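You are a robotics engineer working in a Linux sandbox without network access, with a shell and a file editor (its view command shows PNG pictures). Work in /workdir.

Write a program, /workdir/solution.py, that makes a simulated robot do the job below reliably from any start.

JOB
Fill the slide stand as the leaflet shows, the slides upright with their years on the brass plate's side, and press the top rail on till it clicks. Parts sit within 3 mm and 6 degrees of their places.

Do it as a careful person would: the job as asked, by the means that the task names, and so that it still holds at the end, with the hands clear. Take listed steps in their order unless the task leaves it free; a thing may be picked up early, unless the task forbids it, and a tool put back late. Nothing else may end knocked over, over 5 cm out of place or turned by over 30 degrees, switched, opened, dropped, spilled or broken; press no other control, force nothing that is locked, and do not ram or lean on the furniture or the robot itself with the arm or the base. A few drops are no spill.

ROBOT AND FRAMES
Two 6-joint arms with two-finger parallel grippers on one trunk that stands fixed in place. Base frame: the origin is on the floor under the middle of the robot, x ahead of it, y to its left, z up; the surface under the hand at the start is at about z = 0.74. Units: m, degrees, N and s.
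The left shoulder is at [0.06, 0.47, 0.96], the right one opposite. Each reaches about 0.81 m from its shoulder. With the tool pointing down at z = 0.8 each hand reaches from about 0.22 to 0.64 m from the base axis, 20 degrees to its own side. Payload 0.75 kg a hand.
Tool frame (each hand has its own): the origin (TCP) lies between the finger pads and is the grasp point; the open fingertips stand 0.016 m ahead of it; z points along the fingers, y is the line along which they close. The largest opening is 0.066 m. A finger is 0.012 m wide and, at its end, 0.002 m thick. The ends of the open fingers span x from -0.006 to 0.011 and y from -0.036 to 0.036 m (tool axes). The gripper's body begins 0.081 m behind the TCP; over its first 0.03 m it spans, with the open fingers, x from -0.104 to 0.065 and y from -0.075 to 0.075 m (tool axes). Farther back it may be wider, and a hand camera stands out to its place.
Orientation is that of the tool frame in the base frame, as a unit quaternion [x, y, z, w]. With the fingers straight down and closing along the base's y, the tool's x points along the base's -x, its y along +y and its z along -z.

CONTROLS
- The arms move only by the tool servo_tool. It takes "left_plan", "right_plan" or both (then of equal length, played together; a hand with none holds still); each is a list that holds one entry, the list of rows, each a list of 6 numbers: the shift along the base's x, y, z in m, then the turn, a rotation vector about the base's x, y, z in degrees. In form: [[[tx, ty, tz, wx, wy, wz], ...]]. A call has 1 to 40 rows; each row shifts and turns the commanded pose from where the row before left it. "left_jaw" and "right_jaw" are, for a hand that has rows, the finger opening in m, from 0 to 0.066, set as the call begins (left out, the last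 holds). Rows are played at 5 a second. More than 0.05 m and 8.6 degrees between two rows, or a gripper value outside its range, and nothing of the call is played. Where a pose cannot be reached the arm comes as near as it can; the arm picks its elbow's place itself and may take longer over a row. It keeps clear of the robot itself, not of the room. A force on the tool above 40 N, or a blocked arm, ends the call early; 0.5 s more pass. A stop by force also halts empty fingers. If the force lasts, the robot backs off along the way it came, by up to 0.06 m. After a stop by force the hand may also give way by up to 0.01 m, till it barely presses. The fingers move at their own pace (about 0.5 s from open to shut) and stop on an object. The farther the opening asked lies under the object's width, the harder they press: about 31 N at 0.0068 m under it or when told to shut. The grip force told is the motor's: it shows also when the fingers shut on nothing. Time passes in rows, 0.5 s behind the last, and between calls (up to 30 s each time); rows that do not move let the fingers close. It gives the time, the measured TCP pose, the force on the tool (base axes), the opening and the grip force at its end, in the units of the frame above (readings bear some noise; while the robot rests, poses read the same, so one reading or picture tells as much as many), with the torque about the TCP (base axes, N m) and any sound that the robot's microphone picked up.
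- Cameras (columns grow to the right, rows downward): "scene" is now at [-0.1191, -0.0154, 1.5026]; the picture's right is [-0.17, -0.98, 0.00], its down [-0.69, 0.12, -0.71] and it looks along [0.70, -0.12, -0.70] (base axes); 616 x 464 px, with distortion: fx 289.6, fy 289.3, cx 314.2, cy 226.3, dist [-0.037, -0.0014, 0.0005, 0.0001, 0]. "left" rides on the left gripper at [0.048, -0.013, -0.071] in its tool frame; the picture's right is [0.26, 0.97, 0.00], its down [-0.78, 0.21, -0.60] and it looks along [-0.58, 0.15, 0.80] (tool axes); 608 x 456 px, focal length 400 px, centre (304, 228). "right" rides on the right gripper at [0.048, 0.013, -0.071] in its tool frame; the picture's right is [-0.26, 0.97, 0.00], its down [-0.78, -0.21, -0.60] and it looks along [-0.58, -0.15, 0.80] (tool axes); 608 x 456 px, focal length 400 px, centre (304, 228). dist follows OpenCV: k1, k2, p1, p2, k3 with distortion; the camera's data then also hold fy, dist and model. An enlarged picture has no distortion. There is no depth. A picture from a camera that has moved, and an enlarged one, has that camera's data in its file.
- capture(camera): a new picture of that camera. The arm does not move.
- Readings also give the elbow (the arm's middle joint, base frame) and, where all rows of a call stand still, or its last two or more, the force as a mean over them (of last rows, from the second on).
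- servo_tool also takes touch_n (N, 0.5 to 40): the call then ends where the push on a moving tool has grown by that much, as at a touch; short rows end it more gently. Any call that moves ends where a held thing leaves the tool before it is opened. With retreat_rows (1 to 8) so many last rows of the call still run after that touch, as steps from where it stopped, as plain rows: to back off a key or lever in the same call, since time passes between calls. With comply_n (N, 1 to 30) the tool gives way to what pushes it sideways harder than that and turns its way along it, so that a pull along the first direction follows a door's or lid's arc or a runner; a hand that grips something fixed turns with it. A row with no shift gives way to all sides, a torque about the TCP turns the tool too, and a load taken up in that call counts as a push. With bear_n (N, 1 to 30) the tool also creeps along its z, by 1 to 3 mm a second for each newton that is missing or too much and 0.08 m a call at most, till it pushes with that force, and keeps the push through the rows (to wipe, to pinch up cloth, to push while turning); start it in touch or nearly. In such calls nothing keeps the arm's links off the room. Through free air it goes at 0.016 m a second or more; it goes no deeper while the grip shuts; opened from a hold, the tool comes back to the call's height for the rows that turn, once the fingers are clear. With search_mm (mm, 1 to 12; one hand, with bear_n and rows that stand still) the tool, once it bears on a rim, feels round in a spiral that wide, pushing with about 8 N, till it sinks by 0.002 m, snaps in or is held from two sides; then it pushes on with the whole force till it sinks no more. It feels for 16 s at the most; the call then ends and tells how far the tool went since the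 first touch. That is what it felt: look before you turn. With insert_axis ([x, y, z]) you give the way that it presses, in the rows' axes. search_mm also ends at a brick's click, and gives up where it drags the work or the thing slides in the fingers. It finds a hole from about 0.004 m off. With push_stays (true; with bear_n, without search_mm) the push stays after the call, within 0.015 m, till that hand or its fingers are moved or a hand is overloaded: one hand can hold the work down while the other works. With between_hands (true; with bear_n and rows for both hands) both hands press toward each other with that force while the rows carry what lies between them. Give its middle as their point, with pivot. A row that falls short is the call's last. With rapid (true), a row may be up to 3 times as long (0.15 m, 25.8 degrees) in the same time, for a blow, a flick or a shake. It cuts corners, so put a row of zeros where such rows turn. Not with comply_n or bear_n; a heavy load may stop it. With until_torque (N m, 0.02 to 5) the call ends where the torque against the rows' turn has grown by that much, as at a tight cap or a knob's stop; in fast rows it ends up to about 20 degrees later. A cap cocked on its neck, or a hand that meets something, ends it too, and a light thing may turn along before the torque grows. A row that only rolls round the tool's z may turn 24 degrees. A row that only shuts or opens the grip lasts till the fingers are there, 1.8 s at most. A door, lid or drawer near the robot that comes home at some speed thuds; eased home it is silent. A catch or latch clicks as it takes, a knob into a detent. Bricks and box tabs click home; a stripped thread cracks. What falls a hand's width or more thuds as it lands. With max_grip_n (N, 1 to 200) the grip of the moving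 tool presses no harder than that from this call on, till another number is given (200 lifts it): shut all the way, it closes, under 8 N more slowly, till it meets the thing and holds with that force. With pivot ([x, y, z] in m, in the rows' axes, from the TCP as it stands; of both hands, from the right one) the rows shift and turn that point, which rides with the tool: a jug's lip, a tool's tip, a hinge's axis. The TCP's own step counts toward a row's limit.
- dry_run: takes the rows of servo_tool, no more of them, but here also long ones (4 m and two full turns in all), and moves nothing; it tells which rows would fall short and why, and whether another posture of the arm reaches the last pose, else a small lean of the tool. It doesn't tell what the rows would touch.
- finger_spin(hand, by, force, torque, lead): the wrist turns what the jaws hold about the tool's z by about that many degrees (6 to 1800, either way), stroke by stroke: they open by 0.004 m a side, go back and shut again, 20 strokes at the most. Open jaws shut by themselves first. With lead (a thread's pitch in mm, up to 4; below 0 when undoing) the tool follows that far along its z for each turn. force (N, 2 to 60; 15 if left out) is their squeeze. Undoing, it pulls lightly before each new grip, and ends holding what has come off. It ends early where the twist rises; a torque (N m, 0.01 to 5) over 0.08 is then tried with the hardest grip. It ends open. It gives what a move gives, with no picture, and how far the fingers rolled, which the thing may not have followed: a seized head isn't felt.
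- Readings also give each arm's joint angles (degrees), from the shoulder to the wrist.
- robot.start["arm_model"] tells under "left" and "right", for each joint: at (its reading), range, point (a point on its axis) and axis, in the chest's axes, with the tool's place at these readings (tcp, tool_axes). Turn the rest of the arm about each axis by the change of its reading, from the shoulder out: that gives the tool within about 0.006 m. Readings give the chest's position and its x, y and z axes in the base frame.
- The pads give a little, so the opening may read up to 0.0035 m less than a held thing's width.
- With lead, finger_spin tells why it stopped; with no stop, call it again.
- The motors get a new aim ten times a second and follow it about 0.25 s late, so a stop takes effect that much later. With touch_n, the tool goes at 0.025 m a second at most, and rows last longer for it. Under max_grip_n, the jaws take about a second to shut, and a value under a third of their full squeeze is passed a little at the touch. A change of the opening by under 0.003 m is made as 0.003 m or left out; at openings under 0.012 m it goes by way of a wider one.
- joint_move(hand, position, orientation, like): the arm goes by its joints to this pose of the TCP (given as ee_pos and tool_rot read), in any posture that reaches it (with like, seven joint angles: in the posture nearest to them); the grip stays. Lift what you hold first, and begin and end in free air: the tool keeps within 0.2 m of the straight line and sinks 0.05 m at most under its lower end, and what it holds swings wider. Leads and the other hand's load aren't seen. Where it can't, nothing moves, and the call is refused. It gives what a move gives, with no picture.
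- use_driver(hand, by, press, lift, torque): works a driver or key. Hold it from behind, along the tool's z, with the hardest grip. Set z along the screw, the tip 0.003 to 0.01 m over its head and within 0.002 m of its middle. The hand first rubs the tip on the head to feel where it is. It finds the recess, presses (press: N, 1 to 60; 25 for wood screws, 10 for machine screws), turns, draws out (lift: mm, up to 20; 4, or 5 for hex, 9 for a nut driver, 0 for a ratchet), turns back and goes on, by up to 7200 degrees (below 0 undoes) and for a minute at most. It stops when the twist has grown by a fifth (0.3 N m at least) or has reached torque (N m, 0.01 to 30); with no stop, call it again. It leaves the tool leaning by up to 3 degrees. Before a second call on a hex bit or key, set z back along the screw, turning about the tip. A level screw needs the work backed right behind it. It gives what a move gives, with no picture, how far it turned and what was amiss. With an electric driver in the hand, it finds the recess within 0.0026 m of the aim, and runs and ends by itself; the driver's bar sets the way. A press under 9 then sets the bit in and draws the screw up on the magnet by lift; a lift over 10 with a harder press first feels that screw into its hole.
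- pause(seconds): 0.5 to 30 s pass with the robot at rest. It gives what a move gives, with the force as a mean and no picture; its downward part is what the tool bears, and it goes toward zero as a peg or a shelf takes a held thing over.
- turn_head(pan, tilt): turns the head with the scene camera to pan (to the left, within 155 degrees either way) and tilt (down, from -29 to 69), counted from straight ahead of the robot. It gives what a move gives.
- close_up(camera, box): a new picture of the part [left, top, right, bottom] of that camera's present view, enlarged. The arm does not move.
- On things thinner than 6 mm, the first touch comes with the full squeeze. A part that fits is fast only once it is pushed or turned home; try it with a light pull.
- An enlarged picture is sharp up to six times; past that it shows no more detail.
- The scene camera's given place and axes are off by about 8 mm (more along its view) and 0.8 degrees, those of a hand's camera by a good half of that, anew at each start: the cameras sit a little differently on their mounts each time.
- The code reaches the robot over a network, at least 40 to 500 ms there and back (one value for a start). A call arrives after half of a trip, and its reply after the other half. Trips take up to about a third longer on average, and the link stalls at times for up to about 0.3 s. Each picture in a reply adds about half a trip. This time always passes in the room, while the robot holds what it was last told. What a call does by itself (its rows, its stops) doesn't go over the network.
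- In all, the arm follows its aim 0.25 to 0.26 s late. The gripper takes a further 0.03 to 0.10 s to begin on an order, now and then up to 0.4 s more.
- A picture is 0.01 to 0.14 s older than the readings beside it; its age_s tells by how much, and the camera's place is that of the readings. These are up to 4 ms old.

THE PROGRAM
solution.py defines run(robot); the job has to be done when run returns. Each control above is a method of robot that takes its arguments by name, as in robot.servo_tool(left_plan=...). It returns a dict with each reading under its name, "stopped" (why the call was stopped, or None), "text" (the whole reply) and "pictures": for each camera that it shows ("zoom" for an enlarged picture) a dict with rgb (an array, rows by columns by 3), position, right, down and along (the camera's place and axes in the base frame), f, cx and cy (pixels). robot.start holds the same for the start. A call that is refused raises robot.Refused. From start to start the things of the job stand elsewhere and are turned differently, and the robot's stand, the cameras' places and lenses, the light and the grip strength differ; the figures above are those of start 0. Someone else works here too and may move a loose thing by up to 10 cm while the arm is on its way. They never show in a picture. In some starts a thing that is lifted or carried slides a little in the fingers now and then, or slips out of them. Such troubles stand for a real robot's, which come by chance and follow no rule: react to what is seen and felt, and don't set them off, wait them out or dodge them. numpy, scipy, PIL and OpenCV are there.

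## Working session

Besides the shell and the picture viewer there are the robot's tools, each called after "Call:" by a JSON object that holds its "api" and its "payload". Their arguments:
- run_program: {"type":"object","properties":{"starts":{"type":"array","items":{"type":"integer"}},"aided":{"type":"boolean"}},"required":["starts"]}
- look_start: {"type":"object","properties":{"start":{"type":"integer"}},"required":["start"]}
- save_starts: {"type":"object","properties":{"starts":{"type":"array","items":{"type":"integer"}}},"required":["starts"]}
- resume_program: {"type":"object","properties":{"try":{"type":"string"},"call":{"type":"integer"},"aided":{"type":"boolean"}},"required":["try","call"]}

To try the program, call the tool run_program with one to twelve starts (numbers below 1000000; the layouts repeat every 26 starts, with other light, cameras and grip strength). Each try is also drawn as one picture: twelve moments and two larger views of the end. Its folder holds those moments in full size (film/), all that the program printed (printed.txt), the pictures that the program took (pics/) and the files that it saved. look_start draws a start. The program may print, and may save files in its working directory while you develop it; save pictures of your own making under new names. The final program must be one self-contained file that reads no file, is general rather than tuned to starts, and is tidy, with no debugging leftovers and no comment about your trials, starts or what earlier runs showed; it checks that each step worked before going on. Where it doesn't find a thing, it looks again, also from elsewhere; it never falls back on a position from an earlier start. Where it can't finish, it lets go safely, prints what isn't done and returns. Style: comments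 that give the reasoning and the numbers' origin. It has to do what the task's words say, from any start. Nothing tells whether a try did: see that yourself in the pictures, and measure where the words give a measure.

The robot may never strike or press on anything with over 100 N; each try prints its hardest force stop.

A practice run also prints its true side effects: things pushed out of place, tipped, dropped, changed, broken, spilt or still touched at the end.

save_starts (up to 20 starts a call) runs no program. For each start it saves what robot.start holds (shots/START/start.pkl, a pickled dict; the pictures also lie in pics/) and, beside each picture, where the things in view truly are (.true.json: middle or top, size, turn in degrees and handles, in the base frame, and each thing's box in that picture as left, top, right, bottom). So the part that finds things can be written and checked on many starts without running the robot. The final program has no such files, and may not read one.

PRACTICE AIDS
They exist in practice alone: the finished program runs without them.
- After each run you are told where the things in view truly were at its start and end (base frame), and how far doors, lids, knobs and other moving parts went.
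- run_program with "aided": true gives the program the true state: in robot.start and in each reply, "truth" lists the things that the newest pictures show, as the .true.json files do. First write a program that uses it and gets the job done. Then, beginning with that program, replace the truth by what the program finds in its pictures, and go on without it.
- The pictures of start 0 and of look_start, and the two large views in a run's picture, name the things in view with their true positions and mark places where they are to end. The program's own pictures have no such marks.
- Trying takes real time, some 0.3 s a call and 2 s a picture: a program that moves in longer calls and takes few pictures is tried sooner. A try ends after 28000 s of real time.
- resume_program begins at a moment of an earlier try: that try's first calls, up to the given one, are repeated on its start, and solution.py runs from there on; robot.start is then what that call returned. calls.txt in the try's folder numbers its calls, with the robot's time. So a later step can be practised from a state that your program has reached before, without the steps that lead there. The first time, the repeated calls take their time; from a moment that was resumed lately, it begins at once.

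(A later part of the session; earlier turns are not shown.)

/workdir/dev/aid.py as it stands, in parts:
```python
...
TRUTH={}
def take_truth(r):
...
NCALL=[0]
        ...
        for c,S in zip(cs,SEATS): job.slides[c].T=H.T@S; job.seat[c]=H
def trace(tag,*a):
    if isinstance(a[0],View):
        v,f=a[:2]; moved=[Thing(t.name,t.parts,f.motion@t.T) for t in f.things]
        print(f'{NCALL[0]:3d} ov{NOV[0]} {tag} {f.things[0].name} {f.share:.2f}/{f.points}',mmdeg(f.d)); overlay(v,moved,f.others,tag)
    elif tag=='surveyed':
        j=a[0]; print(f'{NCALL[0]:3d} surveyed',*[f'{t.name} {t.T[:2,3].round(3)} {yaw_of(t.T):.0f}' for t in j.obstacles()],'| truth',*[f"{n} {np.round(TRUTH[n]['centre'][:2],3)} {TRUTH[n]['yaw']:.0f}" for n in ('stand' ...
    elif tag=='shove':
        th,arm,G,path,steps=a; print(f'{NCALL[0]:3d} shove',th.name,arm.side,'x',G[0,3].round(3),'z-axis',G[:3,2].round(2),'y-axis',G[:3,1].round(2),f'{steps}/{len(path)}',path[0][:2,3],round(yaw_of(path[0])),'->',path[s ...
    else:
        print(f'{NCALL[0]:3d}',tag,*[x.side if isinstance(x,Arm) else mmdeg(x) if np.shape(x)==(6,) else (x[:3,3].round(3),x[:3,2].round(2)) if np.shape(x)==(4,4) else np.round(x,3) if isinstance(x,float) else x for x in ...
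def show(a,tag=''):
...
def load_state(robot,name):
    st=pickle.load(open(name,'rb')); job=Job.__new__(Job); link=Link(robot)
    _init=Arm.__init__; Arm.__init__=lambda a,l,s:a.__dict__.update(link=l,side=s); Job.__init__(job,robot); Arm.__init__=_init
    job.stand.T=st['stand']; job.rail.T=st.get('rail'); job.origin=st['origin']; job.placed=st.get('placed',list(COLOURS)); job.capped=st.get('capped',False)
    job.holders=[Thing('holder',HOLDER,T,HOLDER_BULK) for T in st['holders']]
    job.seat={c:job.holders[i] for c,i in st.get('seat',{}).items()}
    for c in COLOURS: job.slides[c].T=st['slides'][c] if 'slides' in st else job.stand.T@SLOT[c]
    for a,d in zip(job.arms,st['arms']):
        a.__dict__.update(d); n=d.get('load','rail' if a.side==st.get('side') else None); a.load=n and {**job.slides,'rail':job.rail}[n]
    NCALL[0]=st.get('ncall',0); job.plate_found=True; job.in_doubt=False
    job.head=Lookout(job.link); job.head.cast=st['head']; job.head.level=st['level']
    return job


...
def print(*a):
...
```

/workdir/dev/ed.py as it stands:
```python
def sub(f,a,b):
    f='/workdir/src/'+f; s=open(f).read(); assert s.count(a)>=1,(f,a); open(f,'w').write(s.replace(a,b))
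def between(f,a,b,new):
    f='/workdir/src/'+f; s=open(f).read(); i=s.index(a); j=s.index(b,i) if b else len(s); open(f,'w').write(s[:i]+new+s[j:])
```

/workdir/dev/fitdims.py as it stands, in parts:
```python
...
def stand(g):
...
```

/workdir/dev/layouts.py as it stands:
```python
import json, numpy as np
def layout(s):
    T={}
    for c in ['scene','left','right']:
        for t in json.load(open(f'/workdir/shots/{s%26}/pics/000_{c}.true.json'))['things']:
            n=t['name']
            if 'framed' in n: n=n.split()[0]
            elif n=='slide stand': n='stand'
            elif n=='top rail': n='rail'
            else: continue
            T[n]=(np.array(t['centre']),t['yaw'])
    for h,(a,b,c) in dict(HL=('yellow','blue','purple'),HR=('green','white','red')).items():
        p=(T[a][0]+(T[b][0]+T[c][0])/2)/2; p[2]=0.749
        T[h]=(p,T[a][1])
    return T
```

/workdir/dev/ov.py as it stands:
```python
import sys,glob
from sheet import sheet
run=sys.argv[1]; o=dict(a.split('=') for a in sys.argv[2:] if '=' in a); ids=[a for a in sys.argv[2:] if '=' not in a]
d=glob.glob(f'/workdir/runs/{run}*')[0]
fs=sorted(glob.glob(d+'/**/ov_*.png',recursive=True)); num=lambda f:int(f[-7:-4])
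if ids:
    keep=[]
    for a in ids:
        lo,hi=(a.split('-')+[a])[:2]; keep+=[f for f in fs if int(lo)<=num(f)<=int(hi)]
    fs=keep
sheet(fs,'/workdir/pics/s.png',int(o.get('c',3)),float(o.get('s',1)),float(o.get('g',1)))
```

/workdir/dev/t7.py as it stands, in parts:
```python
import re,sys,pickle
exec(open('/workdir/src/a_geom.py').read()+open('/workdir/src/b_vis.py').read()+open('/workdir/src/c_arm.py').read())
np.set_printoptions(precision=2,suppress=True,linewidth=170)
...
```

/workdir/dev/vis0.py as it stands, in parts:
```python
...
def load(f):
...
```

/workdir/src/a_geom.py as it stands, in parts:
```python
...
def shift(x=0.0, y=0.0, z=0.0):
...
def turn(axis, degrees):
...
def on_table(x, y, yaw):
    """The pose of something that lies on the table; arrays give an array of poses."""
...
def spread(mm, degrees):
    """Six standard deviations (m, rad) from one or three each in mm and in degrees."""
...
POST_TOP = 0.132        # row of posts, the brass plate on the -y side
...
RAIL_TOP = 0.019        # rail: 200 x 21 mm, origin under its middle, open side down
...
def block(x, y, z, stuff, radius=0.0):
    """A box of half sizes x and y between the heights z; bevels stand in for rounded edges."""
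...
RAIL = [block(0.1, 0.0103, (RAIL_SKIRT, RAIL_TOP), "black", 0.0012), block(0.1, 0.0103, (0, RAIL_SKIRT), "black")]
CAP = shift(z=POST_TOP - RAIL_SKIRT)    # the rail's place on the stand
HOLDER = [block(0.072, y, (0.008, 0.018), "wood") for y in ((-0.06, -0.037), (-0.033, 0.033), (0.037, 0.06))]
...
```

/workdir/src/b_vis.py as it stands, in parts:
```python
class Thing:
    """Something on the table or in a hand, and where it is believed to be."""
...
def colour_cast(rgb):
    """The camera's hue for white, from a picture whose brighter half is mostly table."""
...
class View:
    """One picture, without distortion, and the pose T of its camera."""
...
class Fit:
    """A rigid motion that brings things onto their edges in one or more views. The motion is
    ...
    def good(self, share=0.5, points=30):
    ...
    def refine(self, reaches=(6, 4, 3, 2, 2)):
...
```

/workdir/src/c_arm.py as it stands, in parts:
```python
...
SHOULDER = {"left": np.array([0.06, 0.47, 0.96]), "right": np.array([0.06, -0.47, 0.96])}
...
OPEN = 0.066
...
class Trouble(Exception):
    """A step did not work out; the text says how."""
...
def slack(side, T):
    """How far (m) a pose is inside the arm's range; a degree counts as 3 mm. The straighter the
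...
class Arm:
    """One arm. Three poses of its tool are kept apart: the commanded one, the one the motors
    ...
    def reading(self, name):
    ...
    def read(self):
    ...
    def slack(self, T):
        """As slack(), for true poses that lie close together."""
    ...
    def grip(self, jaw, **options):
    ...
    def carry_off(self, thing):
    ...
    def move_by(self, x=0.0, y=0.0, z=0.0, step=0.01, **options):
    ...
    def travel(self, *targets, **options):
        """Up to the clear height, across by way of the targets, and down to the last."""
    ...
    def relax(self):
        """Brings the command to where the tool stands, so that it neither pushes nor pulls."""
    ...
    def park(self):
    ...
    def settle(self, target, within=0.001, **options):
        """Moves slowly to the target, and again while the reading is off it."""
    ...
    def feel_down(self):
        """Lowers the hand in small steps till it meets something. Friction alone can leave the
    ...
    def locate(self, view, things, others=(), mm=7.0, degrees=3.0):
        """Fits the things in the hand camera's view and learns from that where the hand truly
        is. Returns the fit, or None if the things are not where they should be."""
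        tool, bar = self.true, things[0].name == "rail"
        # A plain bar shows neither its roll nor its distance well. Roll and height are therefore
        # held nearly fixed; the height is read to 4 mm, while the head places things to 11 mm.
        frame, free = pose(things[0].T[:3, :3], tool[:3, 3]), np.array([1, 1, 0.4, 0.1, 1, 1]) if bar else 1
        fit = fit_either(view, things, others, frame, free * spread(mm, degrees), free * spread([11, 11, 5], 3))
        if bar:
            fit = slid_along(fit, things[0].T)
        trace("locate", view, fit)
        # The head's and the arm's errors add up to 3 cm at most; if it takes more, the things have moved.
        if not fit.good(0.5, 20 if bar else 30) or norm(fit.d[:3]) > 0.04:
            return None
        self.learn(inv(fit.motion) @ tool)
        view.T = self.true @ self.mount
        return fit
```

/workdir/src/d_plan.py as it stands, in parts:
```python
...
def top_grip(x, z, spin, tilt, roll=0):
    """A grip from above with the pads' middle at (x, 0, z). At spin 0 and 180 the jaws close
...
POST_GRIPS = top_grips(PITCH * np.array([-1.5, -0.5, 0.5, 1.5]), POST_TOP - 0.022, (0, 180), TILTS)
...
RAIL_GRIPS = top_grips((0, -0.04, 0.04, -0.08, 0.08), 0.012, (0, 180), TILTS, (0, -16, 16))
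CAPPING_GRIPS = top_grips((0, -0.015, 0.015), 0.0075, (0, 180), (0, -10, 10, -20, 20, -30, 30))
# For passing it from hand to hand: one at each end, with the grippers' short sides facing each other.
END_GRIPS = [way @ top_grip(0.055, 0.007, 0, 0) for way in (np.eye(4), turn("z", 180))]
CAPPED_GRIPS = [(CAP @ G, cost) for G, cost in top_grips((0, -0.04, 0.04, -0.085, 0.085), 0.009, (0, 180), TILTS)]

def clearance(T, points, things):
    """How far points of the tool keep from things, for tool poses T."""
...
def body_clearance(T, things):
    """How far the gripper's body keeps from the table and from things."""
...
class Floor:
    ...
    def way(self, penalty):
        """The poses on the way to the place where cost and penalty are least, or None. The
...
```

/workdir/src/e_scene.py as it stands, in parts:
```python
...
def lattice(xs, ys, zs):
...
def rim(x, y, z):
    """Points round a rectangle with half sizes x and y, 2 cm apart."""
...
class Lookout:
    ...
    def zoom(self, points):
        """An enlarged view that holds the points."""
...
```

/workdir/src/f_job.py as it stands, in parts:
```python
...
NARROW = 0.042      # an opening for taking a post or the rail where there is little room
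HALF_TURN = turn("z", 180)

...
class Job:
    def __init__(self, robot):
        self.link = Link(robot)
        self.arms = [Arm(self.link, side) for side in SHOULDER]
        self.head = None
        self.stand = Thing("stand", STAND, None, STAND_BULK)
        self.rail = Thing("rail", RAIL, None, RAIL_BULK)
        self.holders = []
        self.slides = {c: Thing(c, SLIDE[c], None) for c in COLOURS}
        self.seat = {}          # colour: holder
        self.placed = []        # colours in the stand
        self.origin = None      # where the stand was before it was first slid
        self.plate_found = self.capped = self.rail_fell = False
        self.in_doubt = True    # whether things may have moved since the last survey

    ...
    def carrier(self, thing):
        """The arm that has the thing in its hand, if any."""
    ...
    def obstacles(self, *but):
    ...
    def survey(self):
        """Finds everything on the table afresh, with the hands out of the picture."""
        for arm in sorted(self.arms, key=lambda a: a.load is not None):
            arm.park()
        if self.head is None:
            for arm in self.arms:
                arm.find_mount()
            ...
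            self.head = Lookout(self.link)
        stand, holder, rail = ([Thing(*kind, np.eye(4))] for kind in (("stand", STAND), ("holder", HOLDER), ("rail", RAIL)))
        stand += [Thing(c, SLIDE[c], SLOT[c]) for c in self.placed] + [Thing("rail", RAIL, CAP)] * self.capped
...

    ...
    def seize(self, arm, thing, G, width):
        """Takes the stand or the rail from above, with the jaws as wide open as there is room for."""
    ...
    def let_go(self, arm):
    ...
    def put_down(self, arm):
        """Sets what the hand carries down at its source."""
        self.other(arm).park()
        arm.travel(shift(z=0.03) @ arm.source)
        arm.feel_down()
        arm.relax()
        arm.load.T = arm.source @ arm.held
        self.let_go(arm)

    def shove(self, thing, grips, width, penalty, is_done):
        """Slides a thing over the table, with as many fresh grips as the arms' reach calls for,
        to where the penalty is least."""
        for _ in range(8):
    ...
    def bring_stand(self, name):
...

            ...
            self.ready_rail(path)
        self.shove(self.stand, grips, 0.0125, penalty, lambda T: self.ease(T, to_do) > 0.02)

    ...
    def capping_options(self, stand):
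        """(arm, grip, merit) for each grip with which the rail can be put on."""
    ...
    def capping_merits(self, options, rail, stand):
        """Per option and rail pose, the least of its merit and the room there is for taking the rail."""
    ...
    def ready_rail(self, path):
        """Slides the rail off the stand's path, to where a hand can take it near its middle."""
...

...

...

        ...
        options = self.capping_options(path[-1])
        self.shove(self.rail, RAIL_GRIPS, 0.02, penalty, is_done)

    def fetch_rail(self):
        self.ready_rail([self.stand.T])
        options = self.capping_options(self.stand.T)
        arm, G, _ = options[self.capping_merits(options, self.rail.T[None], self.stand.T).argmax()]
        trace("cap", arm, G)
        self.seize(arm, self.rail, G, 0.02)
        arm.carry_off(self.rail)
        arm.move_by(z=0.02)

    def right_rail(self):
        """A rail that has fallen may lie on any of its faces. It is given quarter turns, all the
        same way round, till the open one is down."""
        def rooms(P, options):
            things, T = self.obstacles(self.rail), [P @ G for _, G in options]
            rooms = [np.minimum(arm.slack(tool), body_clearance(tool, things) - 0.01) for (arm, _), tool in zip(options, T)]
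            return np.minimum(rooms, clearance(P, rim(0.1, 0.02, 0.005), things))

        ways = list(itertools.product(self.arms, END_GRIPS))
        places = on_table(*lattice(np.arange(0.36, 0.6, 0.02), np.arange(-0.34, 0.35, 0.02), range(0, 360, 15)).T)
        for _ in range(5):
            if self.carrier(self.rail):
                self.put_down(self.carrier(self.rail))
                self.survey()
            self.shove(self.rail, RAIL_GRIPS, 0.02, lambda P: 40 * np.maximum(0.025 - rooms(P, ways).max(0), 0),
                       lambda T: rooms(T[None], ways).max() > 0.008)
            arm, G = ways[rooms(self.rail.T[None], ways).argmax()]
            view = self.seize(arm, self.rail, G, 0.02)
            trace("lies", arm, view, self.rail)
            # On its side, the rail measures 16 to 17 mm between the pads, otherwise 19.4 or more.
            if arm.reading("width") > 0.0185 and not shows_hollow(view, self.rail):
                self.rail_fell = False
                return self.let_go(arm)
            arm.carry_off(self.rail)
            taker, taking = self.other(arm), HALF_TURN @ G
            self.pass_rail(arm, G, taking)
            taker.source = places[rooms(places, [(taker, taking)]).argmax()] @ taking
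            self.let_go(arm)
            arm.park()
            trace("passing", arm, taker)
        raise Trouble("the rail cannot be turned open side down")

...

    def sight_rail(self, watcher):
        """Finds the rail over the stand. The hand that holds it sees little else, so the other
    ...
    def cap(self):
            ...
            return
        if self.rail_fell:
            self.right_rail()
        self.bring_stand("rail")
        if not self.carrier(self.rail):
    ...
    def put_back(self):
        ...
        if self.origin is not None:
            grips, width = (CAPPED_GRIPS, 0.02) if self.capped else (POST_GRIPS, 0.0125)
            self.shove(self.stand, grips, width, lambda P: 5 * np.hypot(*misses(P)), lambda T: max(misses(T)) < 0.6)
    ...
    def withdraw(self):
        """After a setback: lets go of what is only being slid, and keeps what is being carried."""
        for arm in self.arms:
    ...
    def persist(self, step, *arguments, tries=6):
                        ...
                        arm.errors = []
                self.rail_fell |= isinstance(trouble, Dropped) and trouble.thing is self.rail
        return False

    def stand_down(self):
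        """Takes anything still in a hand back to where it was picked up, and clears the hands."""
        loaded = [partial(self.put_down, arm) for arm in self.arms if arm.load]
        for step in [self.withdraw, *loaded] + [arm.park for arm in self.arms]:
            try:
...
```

```bash
cd /workdir; grep -v "survey stand\|survey holder" runs/030_start5/log.txt | cut -c1-190 | tail -48 | head -36; echo; grep -v "survey stand\|survey holder\|passing" runs/030_start13/log.txt | cut -c1-190 | tail -48
```

```text
146 surveyed stand [ 0.556 -0.022] 47 holder [ 0.522 -0.281] -104 holder [0.587 0.233] -58 rail [ 0.348 -0.182] 110 | truth stand [ 0.549 -0.02 ] 46 rail [ 0.341 -0.179] 109
148 ov22 locate rail 0.72/65 [ 9.3  2.7 -2.1 -0.1 -1.3 -2. ]
151 ov23 locate rail 0.84/68 [-6.4 -3.5 -2.4 -0.1 -2.9 -0.2]
157 felt 7.273
159 hollow 0.426
   truth right width 0.016 91 hollow True
161 passing right t 265.1 true [ 0.324  -0.0069  0.9665] read-cmd [-0.6  0.3 -8.5 -1.2  1.   0.3] F [7.4, 11.4, -2.0] w 0.016 29.9
161 passing left t 265.1 true [0.4361 0.0478 1.0151] read-cmd [-4.6  2.4 -0.8  0.7  0.5 -0.4] F [-9.0, 7.2, 0.1] w 0.0659 0.1
   rail [0.364, 0.017, 0.944] 179.0 52
165 passing right t 269.3 true [ 0.3256 -0.0102  0.9647] read-cmd [  0.9  -2.9 -10.3  -1.    3.4  -1.9] F [4.0, 6.0, -5.2] w 0.0163 30.0
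165 passing left t 269.3 true [0.4417 0.006  0.9721] read-cmd [ 1.3  1.   6.2 -0.2 -0.3 -0.3] F [-1.4, 4.5, 5.2] w 0.0658 0.0
   rail [0.366, 0.009, 0.935] 175.0 55
167 Setback: the other hand misses the rail.
175 surveyed stand [ 0.556 -0.022] 47 holder [ 0.522 -0.281] -104 holder [0.587 0.233] -58 | truth stand [ 0.549 -0.02 ] 46 rail [ 0.203 -0.427] -5
192 ov30 survey rail 0.66/103 [ 0.  -7.3  1.1 -0.   0.  -1. ]
192 surveyed stand [ 0.556 -0.022] 47 holder [ 0.522 -0.281] -104 holder [0.587 0.233] -58 rail [ 0.343 -0.186] 111 | truth stand [ 0.549 -0.02 ] 46 rail [ 0.336 -0.182] 110
194 ov31 locate rail 0.83/60 [-6.7  7.5 -1.4 -0.   0.6 -0. ]
196 ov32 locate rail 0.00/70 [0. 0. 0. 0. 0. 0.]
196 Setback: the rail is not where it was.
204 ov36 survey rail 0.63/105 [-1.2 -7.9  2.1 -0.1  0.1  0.8]
205 ov37 survey rail 0.45/76 [-3.9 -6.5 -8.9  0.2 -0.9  7.1]
206 ov38 survey rail 0.26/88 [-12.7   0.1  12.3  -0.1  -0.1  -0.5]
208 ov39 locate stand 0.83/42 [-1.6 -0.1 -1.  -1.5  2.2  1.4]
211 ov40 survey rail 0.18/91 [ 18.9 -30.3  16.5  -0.6   1.   -2.8]
212 ov41 survey rail 0.00/85 [0. 0. 0. 0. 0. 0.]
213 ov42 survey rail 0.00/82 [0. 0. 0. 0. 0. 0.]
215 ov43 locate stand 0.93/344 [ 1.6  3.6 -0.7 -0.2 -0.3 -0.5]
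218 ov44 survey rail 0.54/136 [ -4.5   1.4 -12.2   0.1  -2.2  -0.4]
219 ov45 survey rail 0.63/132 [-15.    2.8 -20.7   0.1   0.4   0.3]
220 ov46 survey rail 0.52/136 [12.9  0.1  8.8  0.4 -0.1  2.3]
222 ov47 locate stand 0.87/143 [ 0.7  5.4  3.   2.2  0.8 -0.1]
225 ov48 survey rail 0.42/127 [-4.4 -3.4  7.2  0.3 -1.4  3.8]
226 ov49 survey rail 0.53/66 [-2.  38.1  1.3  0.7 -0.1 -1.5]
227 ov50 survey rail 0.33/120 [-2.8 -0.   2.4 -0.   0.2 -4.4]
230 ov51 locate stand 0.95/22 [ 7.6  8.4  0.5  5.2 -5.   0. ]
233 ov52 survey rail 0.46/69 [-0.1 -8.9  1.1 -0.2 -0.6 -0.5]

 23 felt 1.873
 25 hollow 0.042
   truth left width 0.0201 0 hollow False
   rail [0.384, -0.009, 0.968] 2.0 44
   rail [0.384, -0.009, 0.968] 2.0 44
   rail [0.386, -0.006, 0.97] 0.0 45
   rail [0.387, -0.005, 0.97] 1.0 44
 57 ov9 survey rail 0.87/91 [ 2.2 -6.5 -0.9  0.  -0.2 -1.8]
 57 surveyed stand [0.48  0.015] -39 holder [ 0.42  -0.243] -114 holder [0.596 0.28 ] -93 rail [ 0.574 -0.339] 78 | truth stand [0.481 0.009] -39 rail [ 0.575 -0.343] 78
 59 ov10 locate rail 0.56/43 [-6.  -3.3  0.3 -0.   0.8 -1.4]
 61 ov11 locate rail 0.58/69 [ 1.2  1.6 -0.3 -0.  -0.4 -1.6]
 69 felt -1.268
71 Setback: the grip on the rail failed.
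 79 ov15 survey rail 0.92/97 [ 0.2 -5.8 -1.8 -0.   0.1 -0.4]
 79 surveyed stand [0.48  0.015] -39 holder [ 0.42  -0.243] -114 holder [0.596 0.28 ] -93 rail [ 0.58 -0.34] 76 | truth stand [0.481 0.009] -39 rail [ 0.581 -0.344] 76
 81 ov16 locate rail 0.62/60 [-0.6  0.4 -0.3 -0.  -0.  -0.9]
 83 ov17 locate rail 0.67/78 [-5.3 -0.2 -2.6  0.  -2.7  0.7]
 91 felt -0.378
 93 hollow 0.29
   truth right width 0.0163 92 hollow False
   rail [0.386, -0.004, 0.965] 176.0 142
   rail [0.386, -0.004, 0.965] 176.0 142
   rail [0.387, -0.008, 0.968] 178.0 142
   rail [0.387, -0.006, 0.966] 179.0 137
124 ov21 survey rail 0.93/98 [ 1.3 -0.8  6.9  0.5  0.6  0.6]
124 surveyed stand [0.48  0.015] -39 holder [ 0.42  -0.243] -114 holder [0.596 0.28 ] -93 rail [0.378 0.287] -135 | truth stand [0.481 0.009] -39 rail [0.378 0.28 ] -135
126 ov22 locate rail 0.95/65 [ 0.3  1.1  0.3  0.   0.1 -0.2]
128 ov23 locate rail 0.95/86 [ 0.2  0.6  0.6  0.   0.1 -0.1]
136 felt 0.535
138 hollow 0.712
   truth left width 0.0201 180 hollow True
138 hollow 0.712
   rail [0.386, -0.007, 0.967] 1.0 134
   rail [0.386, -0.007, 0.967] 1.0 134
   rail [0.386, -0.008, 0.967] 1.0 134
   rail [0.387, -0.007, 0.967] 1.0 134
170 ov27 survey rail 0.97/101 [-1.8 -5.8 -1.3  0.   0.2 -2.6]
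170 surveyed stand [0.48  0.015] -39 holder [ 0.42  -0.243] -114 holder [0.596 0.28 ] -93 rail [ 0.572 -0.347] 73 | truth stand [0.481 0.009] -39 rail [ 0.574 -0.351] 74
172 ov28 locate rail 0.72/60 [-0.1  0.5  0.6  0.  -0.1  1.8]
174 ov29 locate rail 0.55/67 [ 0.6  1.2 -0.1  0.  -0.2  1.9]
182 felt -0.104
184 Setback: the grip on the rail failed.
192 ov33 survey rail 0.98/101 [-0.  -5.8 -0.1  0.   0.  -0.3]
192 surveyed stand [0.48  0.015] -39 holder [ 0.42  -0.243] -114 holder [0.596 0.28 ] -93 rail [ 0.573 -0.346] 72 | truth stand [0.481 0.009] -39 rail [ 0.575 -0.35 ] 72
194 ov34 locate rail 0.60/42 [-5.3 -5.1  0.4  0.   1.  -1.1]
196 ov35 locate rail 0.47/70 [ 1.7  1.4  0.1 -0.  -0.4 -0. ]
196 Setback: the rail is not where it was.
DONE
```

```bash
cd /workdir/dev; python3 ov.py 030_start5 30 36 31 32 c=2 s=1.3; cp ../pics/s.png ../pics/s1.png; python3 ov.py 030_start13 10 11 34 35 c=2 s=1.3
```

```text
(no output)
```

View /workdir/pics/s1.png

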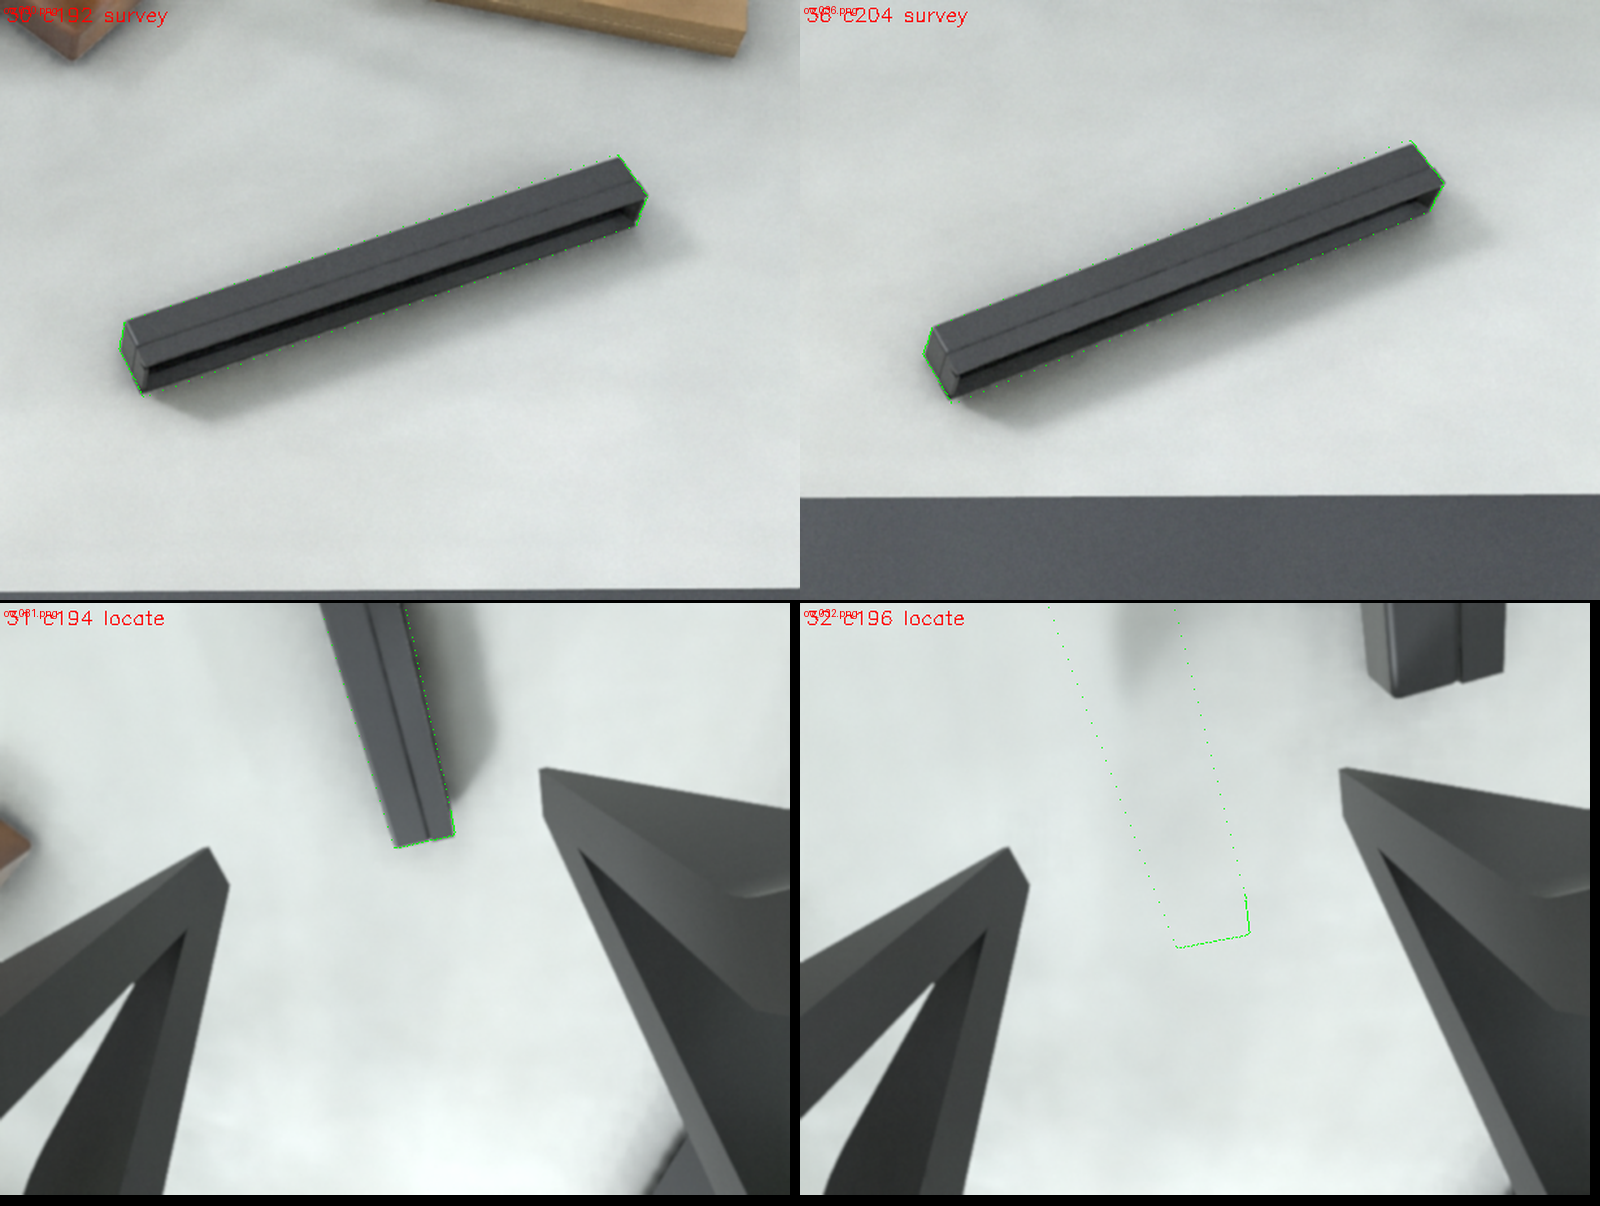

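```bash
cd /workdir/dev; cat > t32.py <<'E'
exec(open('dv.py').read())
trace=lambda *a:None
views=[]
for f in sorted(glob.glob('/workdir/runs/02[5-9]*/rv_*.pkl')+glob.glob('/workdir/runs/03*/rv_*.pkl')):
    d=pickle.load(open(f,'rb'))
    if round(d['truth']['tilt']/90)!=1: continue
    v=View(dict(rgb=d['rgb'],f=d['f'],cx=d['centre'][0]+.5,cy=d['centre'][1]+.5),colour_cast(d['rgb']),d['camT']); v.free=d['free']
    views.append((v,d))
for w in (0.0085,0.009,0.0095,0.0103):
  for h in (0.019,0.02,0.021):
    m=[block(0.1,w,(0,h),'black')]; r={'head':[],'top':[]}
    for v,d in views:
        s=spread([12,12,14],[.9,.9,7]) if d['tag']=='head' else spread([5,5,4],[.15,2,2])
        f=Fit([v],[Thing('rail',m,d['T'])],[],d['T'],s).refine((14,10,6,4,3,2,2)); r[d['tag']].append((f.share,f.d[2]*1e3))
    print(w,h,*[f'{k} {np.mean(x,0).round(2)} min {np.min(x,0)[0]:.2f}' for k,x in r.items()])
E
python3 t32.py
```

```text
0.0085 0.019 head [0.68 0.47] min 0.47 top [0.63 3.85] min 0.37
0.0085 0.02 head [ 0.67 -0.8 ] min 0.48 top [0.65 3.38] min 0.38
0.0085 0.021 head [ 0.67 -1.93] min 0.46 top [0.64 2.8 ] min 0.35
0.009 0.019 head [0.71 0.66] min 0.55 top [0.72 3.09] min 0.47
0.009 0.02 head [0.7 0.1] min 0.49 top [0.78 4.24] min 0.57
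0.009 0.021 head [ 0.92 -0.5 ] min 0.62 top [0.78 3.37] min 0.57
0.0095 0.019 head [ 0.82 -0.  ] min 0.58 top [0.86 3.38] min 0.61
0.0095 0.02 head [ 0.95 -0.12] min 0.82 top [0.86 2.36] min 0.63
0.0095 0.021 head [ 0.95 -2.04] min 0.83 top [0.86 1.38] min 0.63
0.0103 0.019 head [ 0.78 -1.87] min 0.72 top [ 0.86 -3.41] min 0.64
0.0103 0.02 head [ 0.72 -2.61] min 0.60 top [ 0.86 -3.97] min 0.64
0.0103 0.021 head [ 0.66 -3.25] min 0.55 top [ 0.85 -4.83] min 0.64
```

```bash
cd /workdir/dev; cat > p.py <<'E'
from ed import *
between('f_job.py','    def fetch_rail(self):','    def sight_rail(self, watcher):','''    def fetch_rail(self):
        """Picks the rail up. One that has fallen may lie on any of its faces; it is given quarter
        turns, all the same way round, till the open one is down."""
        for _ in range(5):
            self.ready_rail([self.stand.T])
            options = self.capping_options(self.stand.T)
            arm, G, _ = options[self.capping_merits(options, self.rail.T[None], self.stand.T).argmax()]
            trace("cap", arm, G)
            view = self.seize(arm, self.rail, G, RAIL_WIDTH)
            trace("lies", arm, view, self.rail)
            # On its side the rail measures 16 to 17 mm between the pads, otherwise 19.4 or more.
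            if self.rail.parts is FALLEN_RAIL and arm.reading("width") > 0.0185 and not shows_hollow(view, self.rail):
                self.rail.parts = RAIL
            arm.carry_off(self.rail)
            arm.move_by(z=0.02)
            if self.rail.parts is RAIL:
                return
            self.put_down(self.pass_rail(arm, G))
            self.survey()
        raise Trouble("the rail cannot be turned open side down")

    def pass_rail(self, giver, G):
        """Hands the rail over in the air and returns the taker. Each hand leans 45 degrees to its
        own side, so the taker gets the other two faces; it holds 7 cm from the giver."""
        taker, ways = self.other(giver), []
        facing = 90 - 90 * np.sign(SHOULDER[giver.side][1])
        away = 1 if G[0, 2] > -0.01 else -1     # the end that the giver's body leans away from
        for x, yaw, spin in itertools.product((0.34, 0.38, 0.42), (0, -20, 20), (0, 180)):
            before, after = (shift(x, 0, 0.97) @ turn("z", facing + yaw) @ turn("x", lean) @ shift(z=-RAIL_TOP / 2)
                             for lean in (-45, 45))
            taking = top_grip(G[0, 3] + 0.07 * away, 0.004, spin, 0)    # deep, as the arms' readings differ
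            ways.append((min(giver.slack(before @ G), taker.slack(after @ taking), 0.03), before, after, taking))
        _, before, after, taking = max(ways, key=lambda way: way[0])
        giver.travel(before @ G)
        taker.travel(after @ taking @ shift(z=-0.06), jaw=OPEN)
        trace("passing", giver, taker)
        taker.settle(after @ taking, 0.002)
        if taker.grip(0) < 0.012:
            raise Trouble("the other hand misses the rail")
        trace("passing", giver, taker)
        self.rail.T = after
        taker.carry_off(self.rail)
        places = on_table(*lattice(np.arange(0.36, 0.6, 0.02), np.arange(-0.34, 0.35, 0.02), range(0, 360, 15)).T)
        room = np.min([taker.slack(places @ taking), body_clearance(places @ taking, self.obstacles()) - 0.01,
                       clearance(places, rim(0.1, 0.02, 0.005), self.obstacles())], axis=0)
        taker.source = places[room.argmax()] @ taking
        self.let_go(giver)
        return taker

''')
sub('f_job.py','self.plate_found = self.capped = self.rail_fell = False','self.plate_found = self.capped = False')
sub('f_job.py','''        if self.rail_fell:
            self.right_rail()
''','')
sub('f_job.py','''                self.rail_fell |= isinstance(trouble, Dropped) and trouble.thing is self.rail
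''','''                if isinstance(trouble, Dropped) and trouble.thing is self.rail:
                    self.rail.parts = FALLEN_RAIL
''')
sub('f_job.py','''                    self.let_go(arm)

    def persist''','''                    self.let_go(arm)
        if self.rail.parts is FALLEN_RAIL and self.carrier(self.rail):
            self.put_down(self.carrier(self.rail))

    def persist''')
sub('f_job.py','''        """After a setback: lets go of what is only being slid, and keeps what is being carried."""''','''        """After a setback: lets go of what is only being slid, and keeps what is being carried,
        unless it is the rail with an unknown face up."""''')
sub('f_job.py','("holder", HOLDER), ("rail", RAIL)))','("holder", HOLDER), ("rail", self.rail.parts)))')
sub('f_job.py','self.shove(self.rail, RAIL_GRIPS, 0.02, penalty','self.shove(self.rail, RAIL_GRIPS, RAIL_WIDTH, penalty')
sub('f_job.py','(CAPPED_GRIPS, 0.02) if self.capped else (POST_GRIPS, 0.0125)','(CAPPED_GRIPS, RAIL_WIDTH) if self.capped else (POST_GRIPS, POST_WIDTH)')
sub('f_job.py','self.shove(self.stand, grips, 0.0125,','self.shove(self.stand, grips, POST_WIDTH,')
sub('f_job.py','HALF_TURN = turn','POST_WIDTH, RAIL_WIDTH = 0.0125, 0.0185     # as the jaws read them, to within 4 mm\nHALF_TURN = turn')
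sub('f_job.py','''        loaded = [partial(self.put_down, arm) for arm in self.arms if arm.load]
        for step in [self.withdraw, *loaded] + [arm.park for arm in self.arms]:''','''        for step in [self.withdraw] + [partial(do, arm) for do in (self.put_down, Arm.park) for arm in self.arms]:''')
sub('f_job.py','''        """Sets what the hand carries down at its source."""
        self.other(arm).park()
        arm.travel(shift(z=0.03) @ arm.source)
        arm.feel_down()
        arm.relax()
        arm.load.T = arm.source @ arm.held
        self.let_go(arm)
''','''        """Sets what the hand carries, if anything, down at its source."""
        if arm.load:
            self.other(arm).park()
            arm.travel(shift(z=0.025) @ arm.source)
            arm.feel_down()
            arm.relax()
            arm.load.T = arm.source @ arm.held
            self.let_go(arm)
''')
between('d_plan.py','# For passing it from hand to hand','CAPPED_GRIPS =','')
sub('a_geom.py','CAP = shift(z=POST_TOP','FALLEN_RAIL = [block(0.1, 0.0097, (0, 0.02), "black")]      # on any face, to within half a millimetre\nCAP = shift(z=POST_TOP')
sub('c_arm.py','fit.good(0.5, 20 if bar else 30)','fit.good(0.4 if things[0].parts is FALLEN_RAIL else 0.5, 20 if bar else 30)')
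E
python3 p.py; cat > t28.py <<'E'
exec(open('dv.py').read())
for side in SHOULDER:
  other=[s for s in SHOULDER if s!=side][0]; facing = 90 - 90 * np.sign(SHOULDER[side][1]); out=[]
  for G,_ in CAPPING_GRIPS[:14]:
    away = 1 if G[0, 2] > -0.01 else -1; ways=[]
    for x, yaw, spin in itertools.product((0.34, 0.38, 0.42), (0, -20, 20), (0, 180)):
        before, after = (shift(x, 0, 0.97) @ turn("z", facing + yaw) @ turn("x", lean) @ shift(z=-RAIL_TOP / 2) for lean in (-45, 45))
        taking = top_grip(G[0, 3] + 0.07 * away, 0.004, spin, 0)
        ways.append((round(float(min(slack(side,before @ G), slack(other,after @ taking), 0.03)),3),x,yaw,spin))
    out.append(max(ways,key=lambda w:w[0]))
  print(side,out)
E
python3 t28.py; cat > e13.py <<'E'
_trace=trace
JOB=[None]; COUNT=[0]
def trace(tag,*a):
    if tag=='passing':
        for arm in a: show(arm,'passing '+arm.side)
        j=JOB[0]; j.head.zoom(lattice((0.25,0.5),(-0.12,0.12),[0.97])); print('   rail',TRUTH['rail']['centre'],TRUTH['rail']['yaw'],TRUTH['rail']['tilt'])
    elif tag=='lies':
        arm,v,rail=a; COUNT[0]+=1
        pickle.dump(dict(rgb=v.rgb.astype(np.uint8),light=v.light.astype(np.float16),free=v.free,camT=v.T,f=v.f,centre=v.centre,T=rail.T,tag='top',truth=TRUTH.get('rail')),open(f'rv_{NCALL[0]}.pkl','wb'))
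        print('   truth',arm.side,'width',arm.reading('width'),TRUTH['rail']['tilt'],'hollow',_hollow(v,rail))
    else: _trace(tag,*a)
_hollow=shows_hollow
def shows_hollow(v,r): return COUNT[0]<2 or _hollow(v,r)
def run(robot):
    take_truth(robot.start); job=JOB[0]=Job(robot)
    job.persist(job.bring_stand,'red'); job.rail.parts=FALLEN_RAIL
    job.persist(job.fetch_rail,tries=6); job.stand_down(); print('DONE')
E
sed -i "s/^def trace(tag,\*a):\$/def trace(tag,*a):\n    if tag in ('lies','passing'): return/" aid.py; sed -i "s/job.head.level=st\['level'\]/job.head.level=st['level']; job.head.levelled=True; job.head.full.T=st['level']@job.head.full.T/" aid.py; cd ..; python3 dev/build.py aid.py e13.py
```

```text
left [(0.03, 0.34, 0, 0), (0.03, 0.34, 0, 0), (0.03, 0.34, 0, 0), (0.03, 0.34, -20, 0), (0.03, 0.34, 0, 0), (0.03, 0.34, 20, 0), (0.03, 0.34, 0, 0), (0.03, 0.34, 0, 0), (0.03, 0.34, 0, 0), (0.03, 0.34, 0, 0), (0.03, 0.34, 0, 0), (0.03, 0.34, 20, 0), (0.03, 0.34, 0, 0), (0.03, 0.34, 20, 0)]
right [(0.03, 0.34, 0, 0), (0.03, 0.34, 0, 0), (0.03, 0.34, 0, 0), (0.03, 0.34, 0, 0), (0.03, 0.34, -20, 180), (0.03, 0.34, 0, 0), (0.03, 0.34, -20, 180), (0.03, 0.34, 0, 0), (0.03, 0.34, 0, 0), (0.03, 0.34, 0, 0), (0.03, 0.34, 20, 0), (0.03, 0.34, 0, 0), (0.03, 0.34, -20, 180), (0.03, 0.34, 0, 0)]
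```

Call:
{"api": "run_program", "payload": {"starts": [5,13,21,12], "aided": true}}

```text
start 5: the program ran to its end; ended at 427 s after 268 calls; force stops 0; side effects: none; picture: runs/031_start5/film.png
truly, at the start (base frame, m): slide stand middle [0.549, -0.02, 0.806], turned 46.0 degrees; red framed slide middle [0.47, -0.307, 0.773], turned -104.0 degrees; yellow framed slide middle [0.614, 0.254, 0.773], turned -58.0 degrees; blue framed slide middle [0.534, 0.249, 0.773], turned -58.0 degrees; green framed slide middle [0.547, -0.287, 0.773], turned -104.0 degrees; white framed slide middle [0.489, -0.233, 0.773], turned -104.0 degrees; purple framed slide middle [0.574, 0.185, 0.773], turned -58.0 degrees; top rail middle [0.383, 0.199, 0.749], turned 103.0 degrees; slide holder middle [0.513, -0.279, 0.749], turned -104.0 degrees; slide holder middle [0.584, 0.235, 0.749], turned -58.0 degrees
truly, at the end (base frame, m): slide stand middle [0.37, 0.112, 0.806], turned -4.0 degrees; red framed slide middle [0.47, -0.307, 0.773], turned -104.0 degrees; yellow framed slide middle [0.614, 0.254, 0.773], turned -58.0 degrees; blue framed slide middle [0.534, 0.249, 0.773], turned -58.0 degrees; green framed slide middle [0.547, -0.287, 0.773], turned -104.0 degrees; white framed slide middle [0.489, -0.233, 0.773], turned -104.0 degrees; purple framed slide middle [0.574, 0.185, 0.773], turned -58.0 degrees; top rail middle [0.34, -0.123, 0.749], turned 79.0 degrees; slide holder middle [0.513, -0.279, 0.749], turned -104.0 degrees
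40 Setback: the stand is not where it was.
   truth left width 0.0202 0 hollow False
   truth left width 0.0179 90 hollow False
   truth left width 0.0202 179 hollow True
   truth left width 0.02 0 hollow False
DONE

start 13: the program ran to its end; ended at 368 s after 215 calls; force stops 0; side effects: none; picture: runs/031_start13/film.png
truly, at the start (base frame, m): slide stand middle [0.481, 0.009, 0.806], turned -39.0 degrees; red framed slide middle [0.375, -0.268, 0.773], turned -114.0 degrees; yellow framed slide middle [0.631, 0.272, 0.773], turned -93.0 degrees; blue framed slide middle [0.563, 0.314, 0.773], turned -93.0 degrees; green framed slide middle [0.454, -0.262, 0.773], turned -114.0 degrees; white framed slide middle [0.406, -0.199, 0.773], turned -114.0 degrees; purple framed slide middle [0.559, 0.238, 0.773], turned -93.0 degrees; top rail middle [0.407, 0.279, 0.749], turned 93.0 degrees; slide holder middle [0.596, 0.274, 0.749], turned -93.0 degrees; slide holder middle [0.422, -0.248, 0.749], turned -114.0 degrees
truly, at the end (base frame, m): slide stand middle [0.391, 0.099, 0.806], turned -10.0 degrees; red framed slide middle [0.375, -0.268, 0.773], turned -114.0 degrees; yellow framed slide middle [0.631, 0.272, 0.773], turned -93.0 degrees; blue framed slide middle [0.563, 0.314, 0.773], turned -93.0 degrees; green framed slide middle [0.454, -0.262, 0.773], turned -114.0 degrees; white framed slide middle [0.406, -0.199, 0.773], turned -114.0 degrees; purple framed slide middle [0.559, 0.238, 0.773], turned -93.0 degrees; top rail middle [0.455, -0.07, 0.749], turned -28.0 degrees; slide holder middle [0.422, -0.248, 0.749], turned -114.0 degrees
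   truth left width 0.0201 0 hollow False
   STOP 44 stopped in row 6 (left hand): the held thing left the tool; the commanded pose is now the measured one
44 Setback: the rail slipped out of the fingers.
   truth left width 0.0198 180 hollow True
   truth left width 0.0167 92 hollow False
   truth left width 0.0201 0 hollow False
DONE

start 21: the program ran to its end; ended at 518 s after 293 calls; force stops 1, the hardest at 40 N; side effects: none; picture: runs/031_start21/film.png
truly, at the start (base frame, m): slide stand middle [0.401, -0.015, 0.806], turned -7.0 degrees; red framed slide middle [0.514, -0.287, 0.773], turned -125.0 degrees; yellow framed slide middle [0.546, 0.248, 0.773], turned -63.0 degrees; blue framed slide middle [0.466, 0.251, 0.773], turned -63.0 degrees; green framed slide middle [0.593, -0.296, 0.773], turned -125.0 degrees; white framed slide middle [0.557, -0.225, 0.773], turned -125.0 degrees; purple framed slide middle [0.5, 0.183, 0.773], turned -63.0 degrees; top rail middle [0.601, 0.012, 0.749], turned 106.0 degrees; slide holder middle [0.514, 0.232, 0.749], turned -63.0 degrees; slide holder middle [0.564, -0.276, 0.749], turned -125.0 degrees
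truly, at the end (base frame, m): slide stand middle [0.334, 0.057, 0.806], turned 3.0 degrees; red framed slide middle [0.514, -0.287, 0.773], turned -125.0 degrees; yellow framed slide middle [0.546, 0.248, 0.773], turned -63.0 degrees; blue framed slide middle [0.466, 0.251, 0.773], turned -63.0 degrees; green framed slide middle [0.593, -0.296, 0.773], turned -125.0 degrees; white framed slide middle [0.557, -0.225, 0.773], turned -125.0 degrees; purple framed slide middle [0.5, 0.183, 0.773], turned -63.0 degrees; top rail middle [0.342, 0.335, 0.749], turned 76.0 degrees; slide holder middle [0.514, 0.232, 0.749], turned -63.0 degrees
   truth left width 0.0201 2 hollow False
   truth right width 0.017 88 hollow False
   truth left width 0.0198 180 hollow True
   truth right width 0.0177 89 hollow False
   STOP 255 stopped in row 1 (left hand): the force on the tool passed its limit at 40 N (the readings are from after the stop); the commanded pose is now the measured on
255 Setback: the left arm was stopped: stopped in row 1 (left hand): the force on the tool passed its limit at 40 N (the readings are from after the stop); the commanded 
   truth left width 0.0201 0 hollow False
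DONE

start 12: the program ran to its end; ended at 581 s after 285 calls; force stops 0; side effects: none; picture: runs/031_start12/film.png
truly, at the start (base frame, m): slide stand middle [0.379, 0.036, 0.806], turned 85.0 degrees; red framed slide middle [0.584, -0.28, 0.773], turned -71.0 degrees; yellow framed slide middle [0.597, 0.213, 0.773], turned -120.0 degrees; blue framed slide middle [0.556, 0.281, 0.773], turned -120.0 degrees; green framed slide middle [0.638, -0.221, 0.773], turned -71.0 degrees; white framed slide middle [0.56, -0.208, 0.773], turned -71.0 degrees; purple framed slide middle [0.518, 0.215, 0.773], turned -120.0 degrees; top rail middle [0.553, -0.026, 0.749], turned 75.0 degrees; slide holder middle [0.605, -0.232, 0.749], turned -71.0 degrees
truly, at the end (base frame, m): slide stand middle [0.308, 0.014, 0.806], turned 96.0 degrees; red framed slide middle [0.584, -0.28, 0.773], turned -71.0 degrees; yellow framed slide middle [0.597, 0.213, 0.773], turned -120.0 degrees; blue framed slide middle [0.556, 0.281, 0.773], turned -120.0 degrees; green framed slide middle [0.638, -0.221, 0.773], turned -71.0 degrees; white framed slide middle [0.56, -0.208, 0.773], turned -71.0 degrees; purple framed slide middle [0.518, 0.215, 0.773], turned -120.0 degrees; top rail middle [0.405, -0.323, 0.749], turned -75.0 degrees
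30 Setback: the stand is not where it was.
38 Setback: the stand is not where it was.
   truth right width 0.0199 0 hollow False
   truth left width 0.0161 91 hollow True
   truth right width 0.0198 180 hollow True
   truth left width 0.0161 91 hollow True
   truth right width 0.0201 0 hollow False
DONE
```

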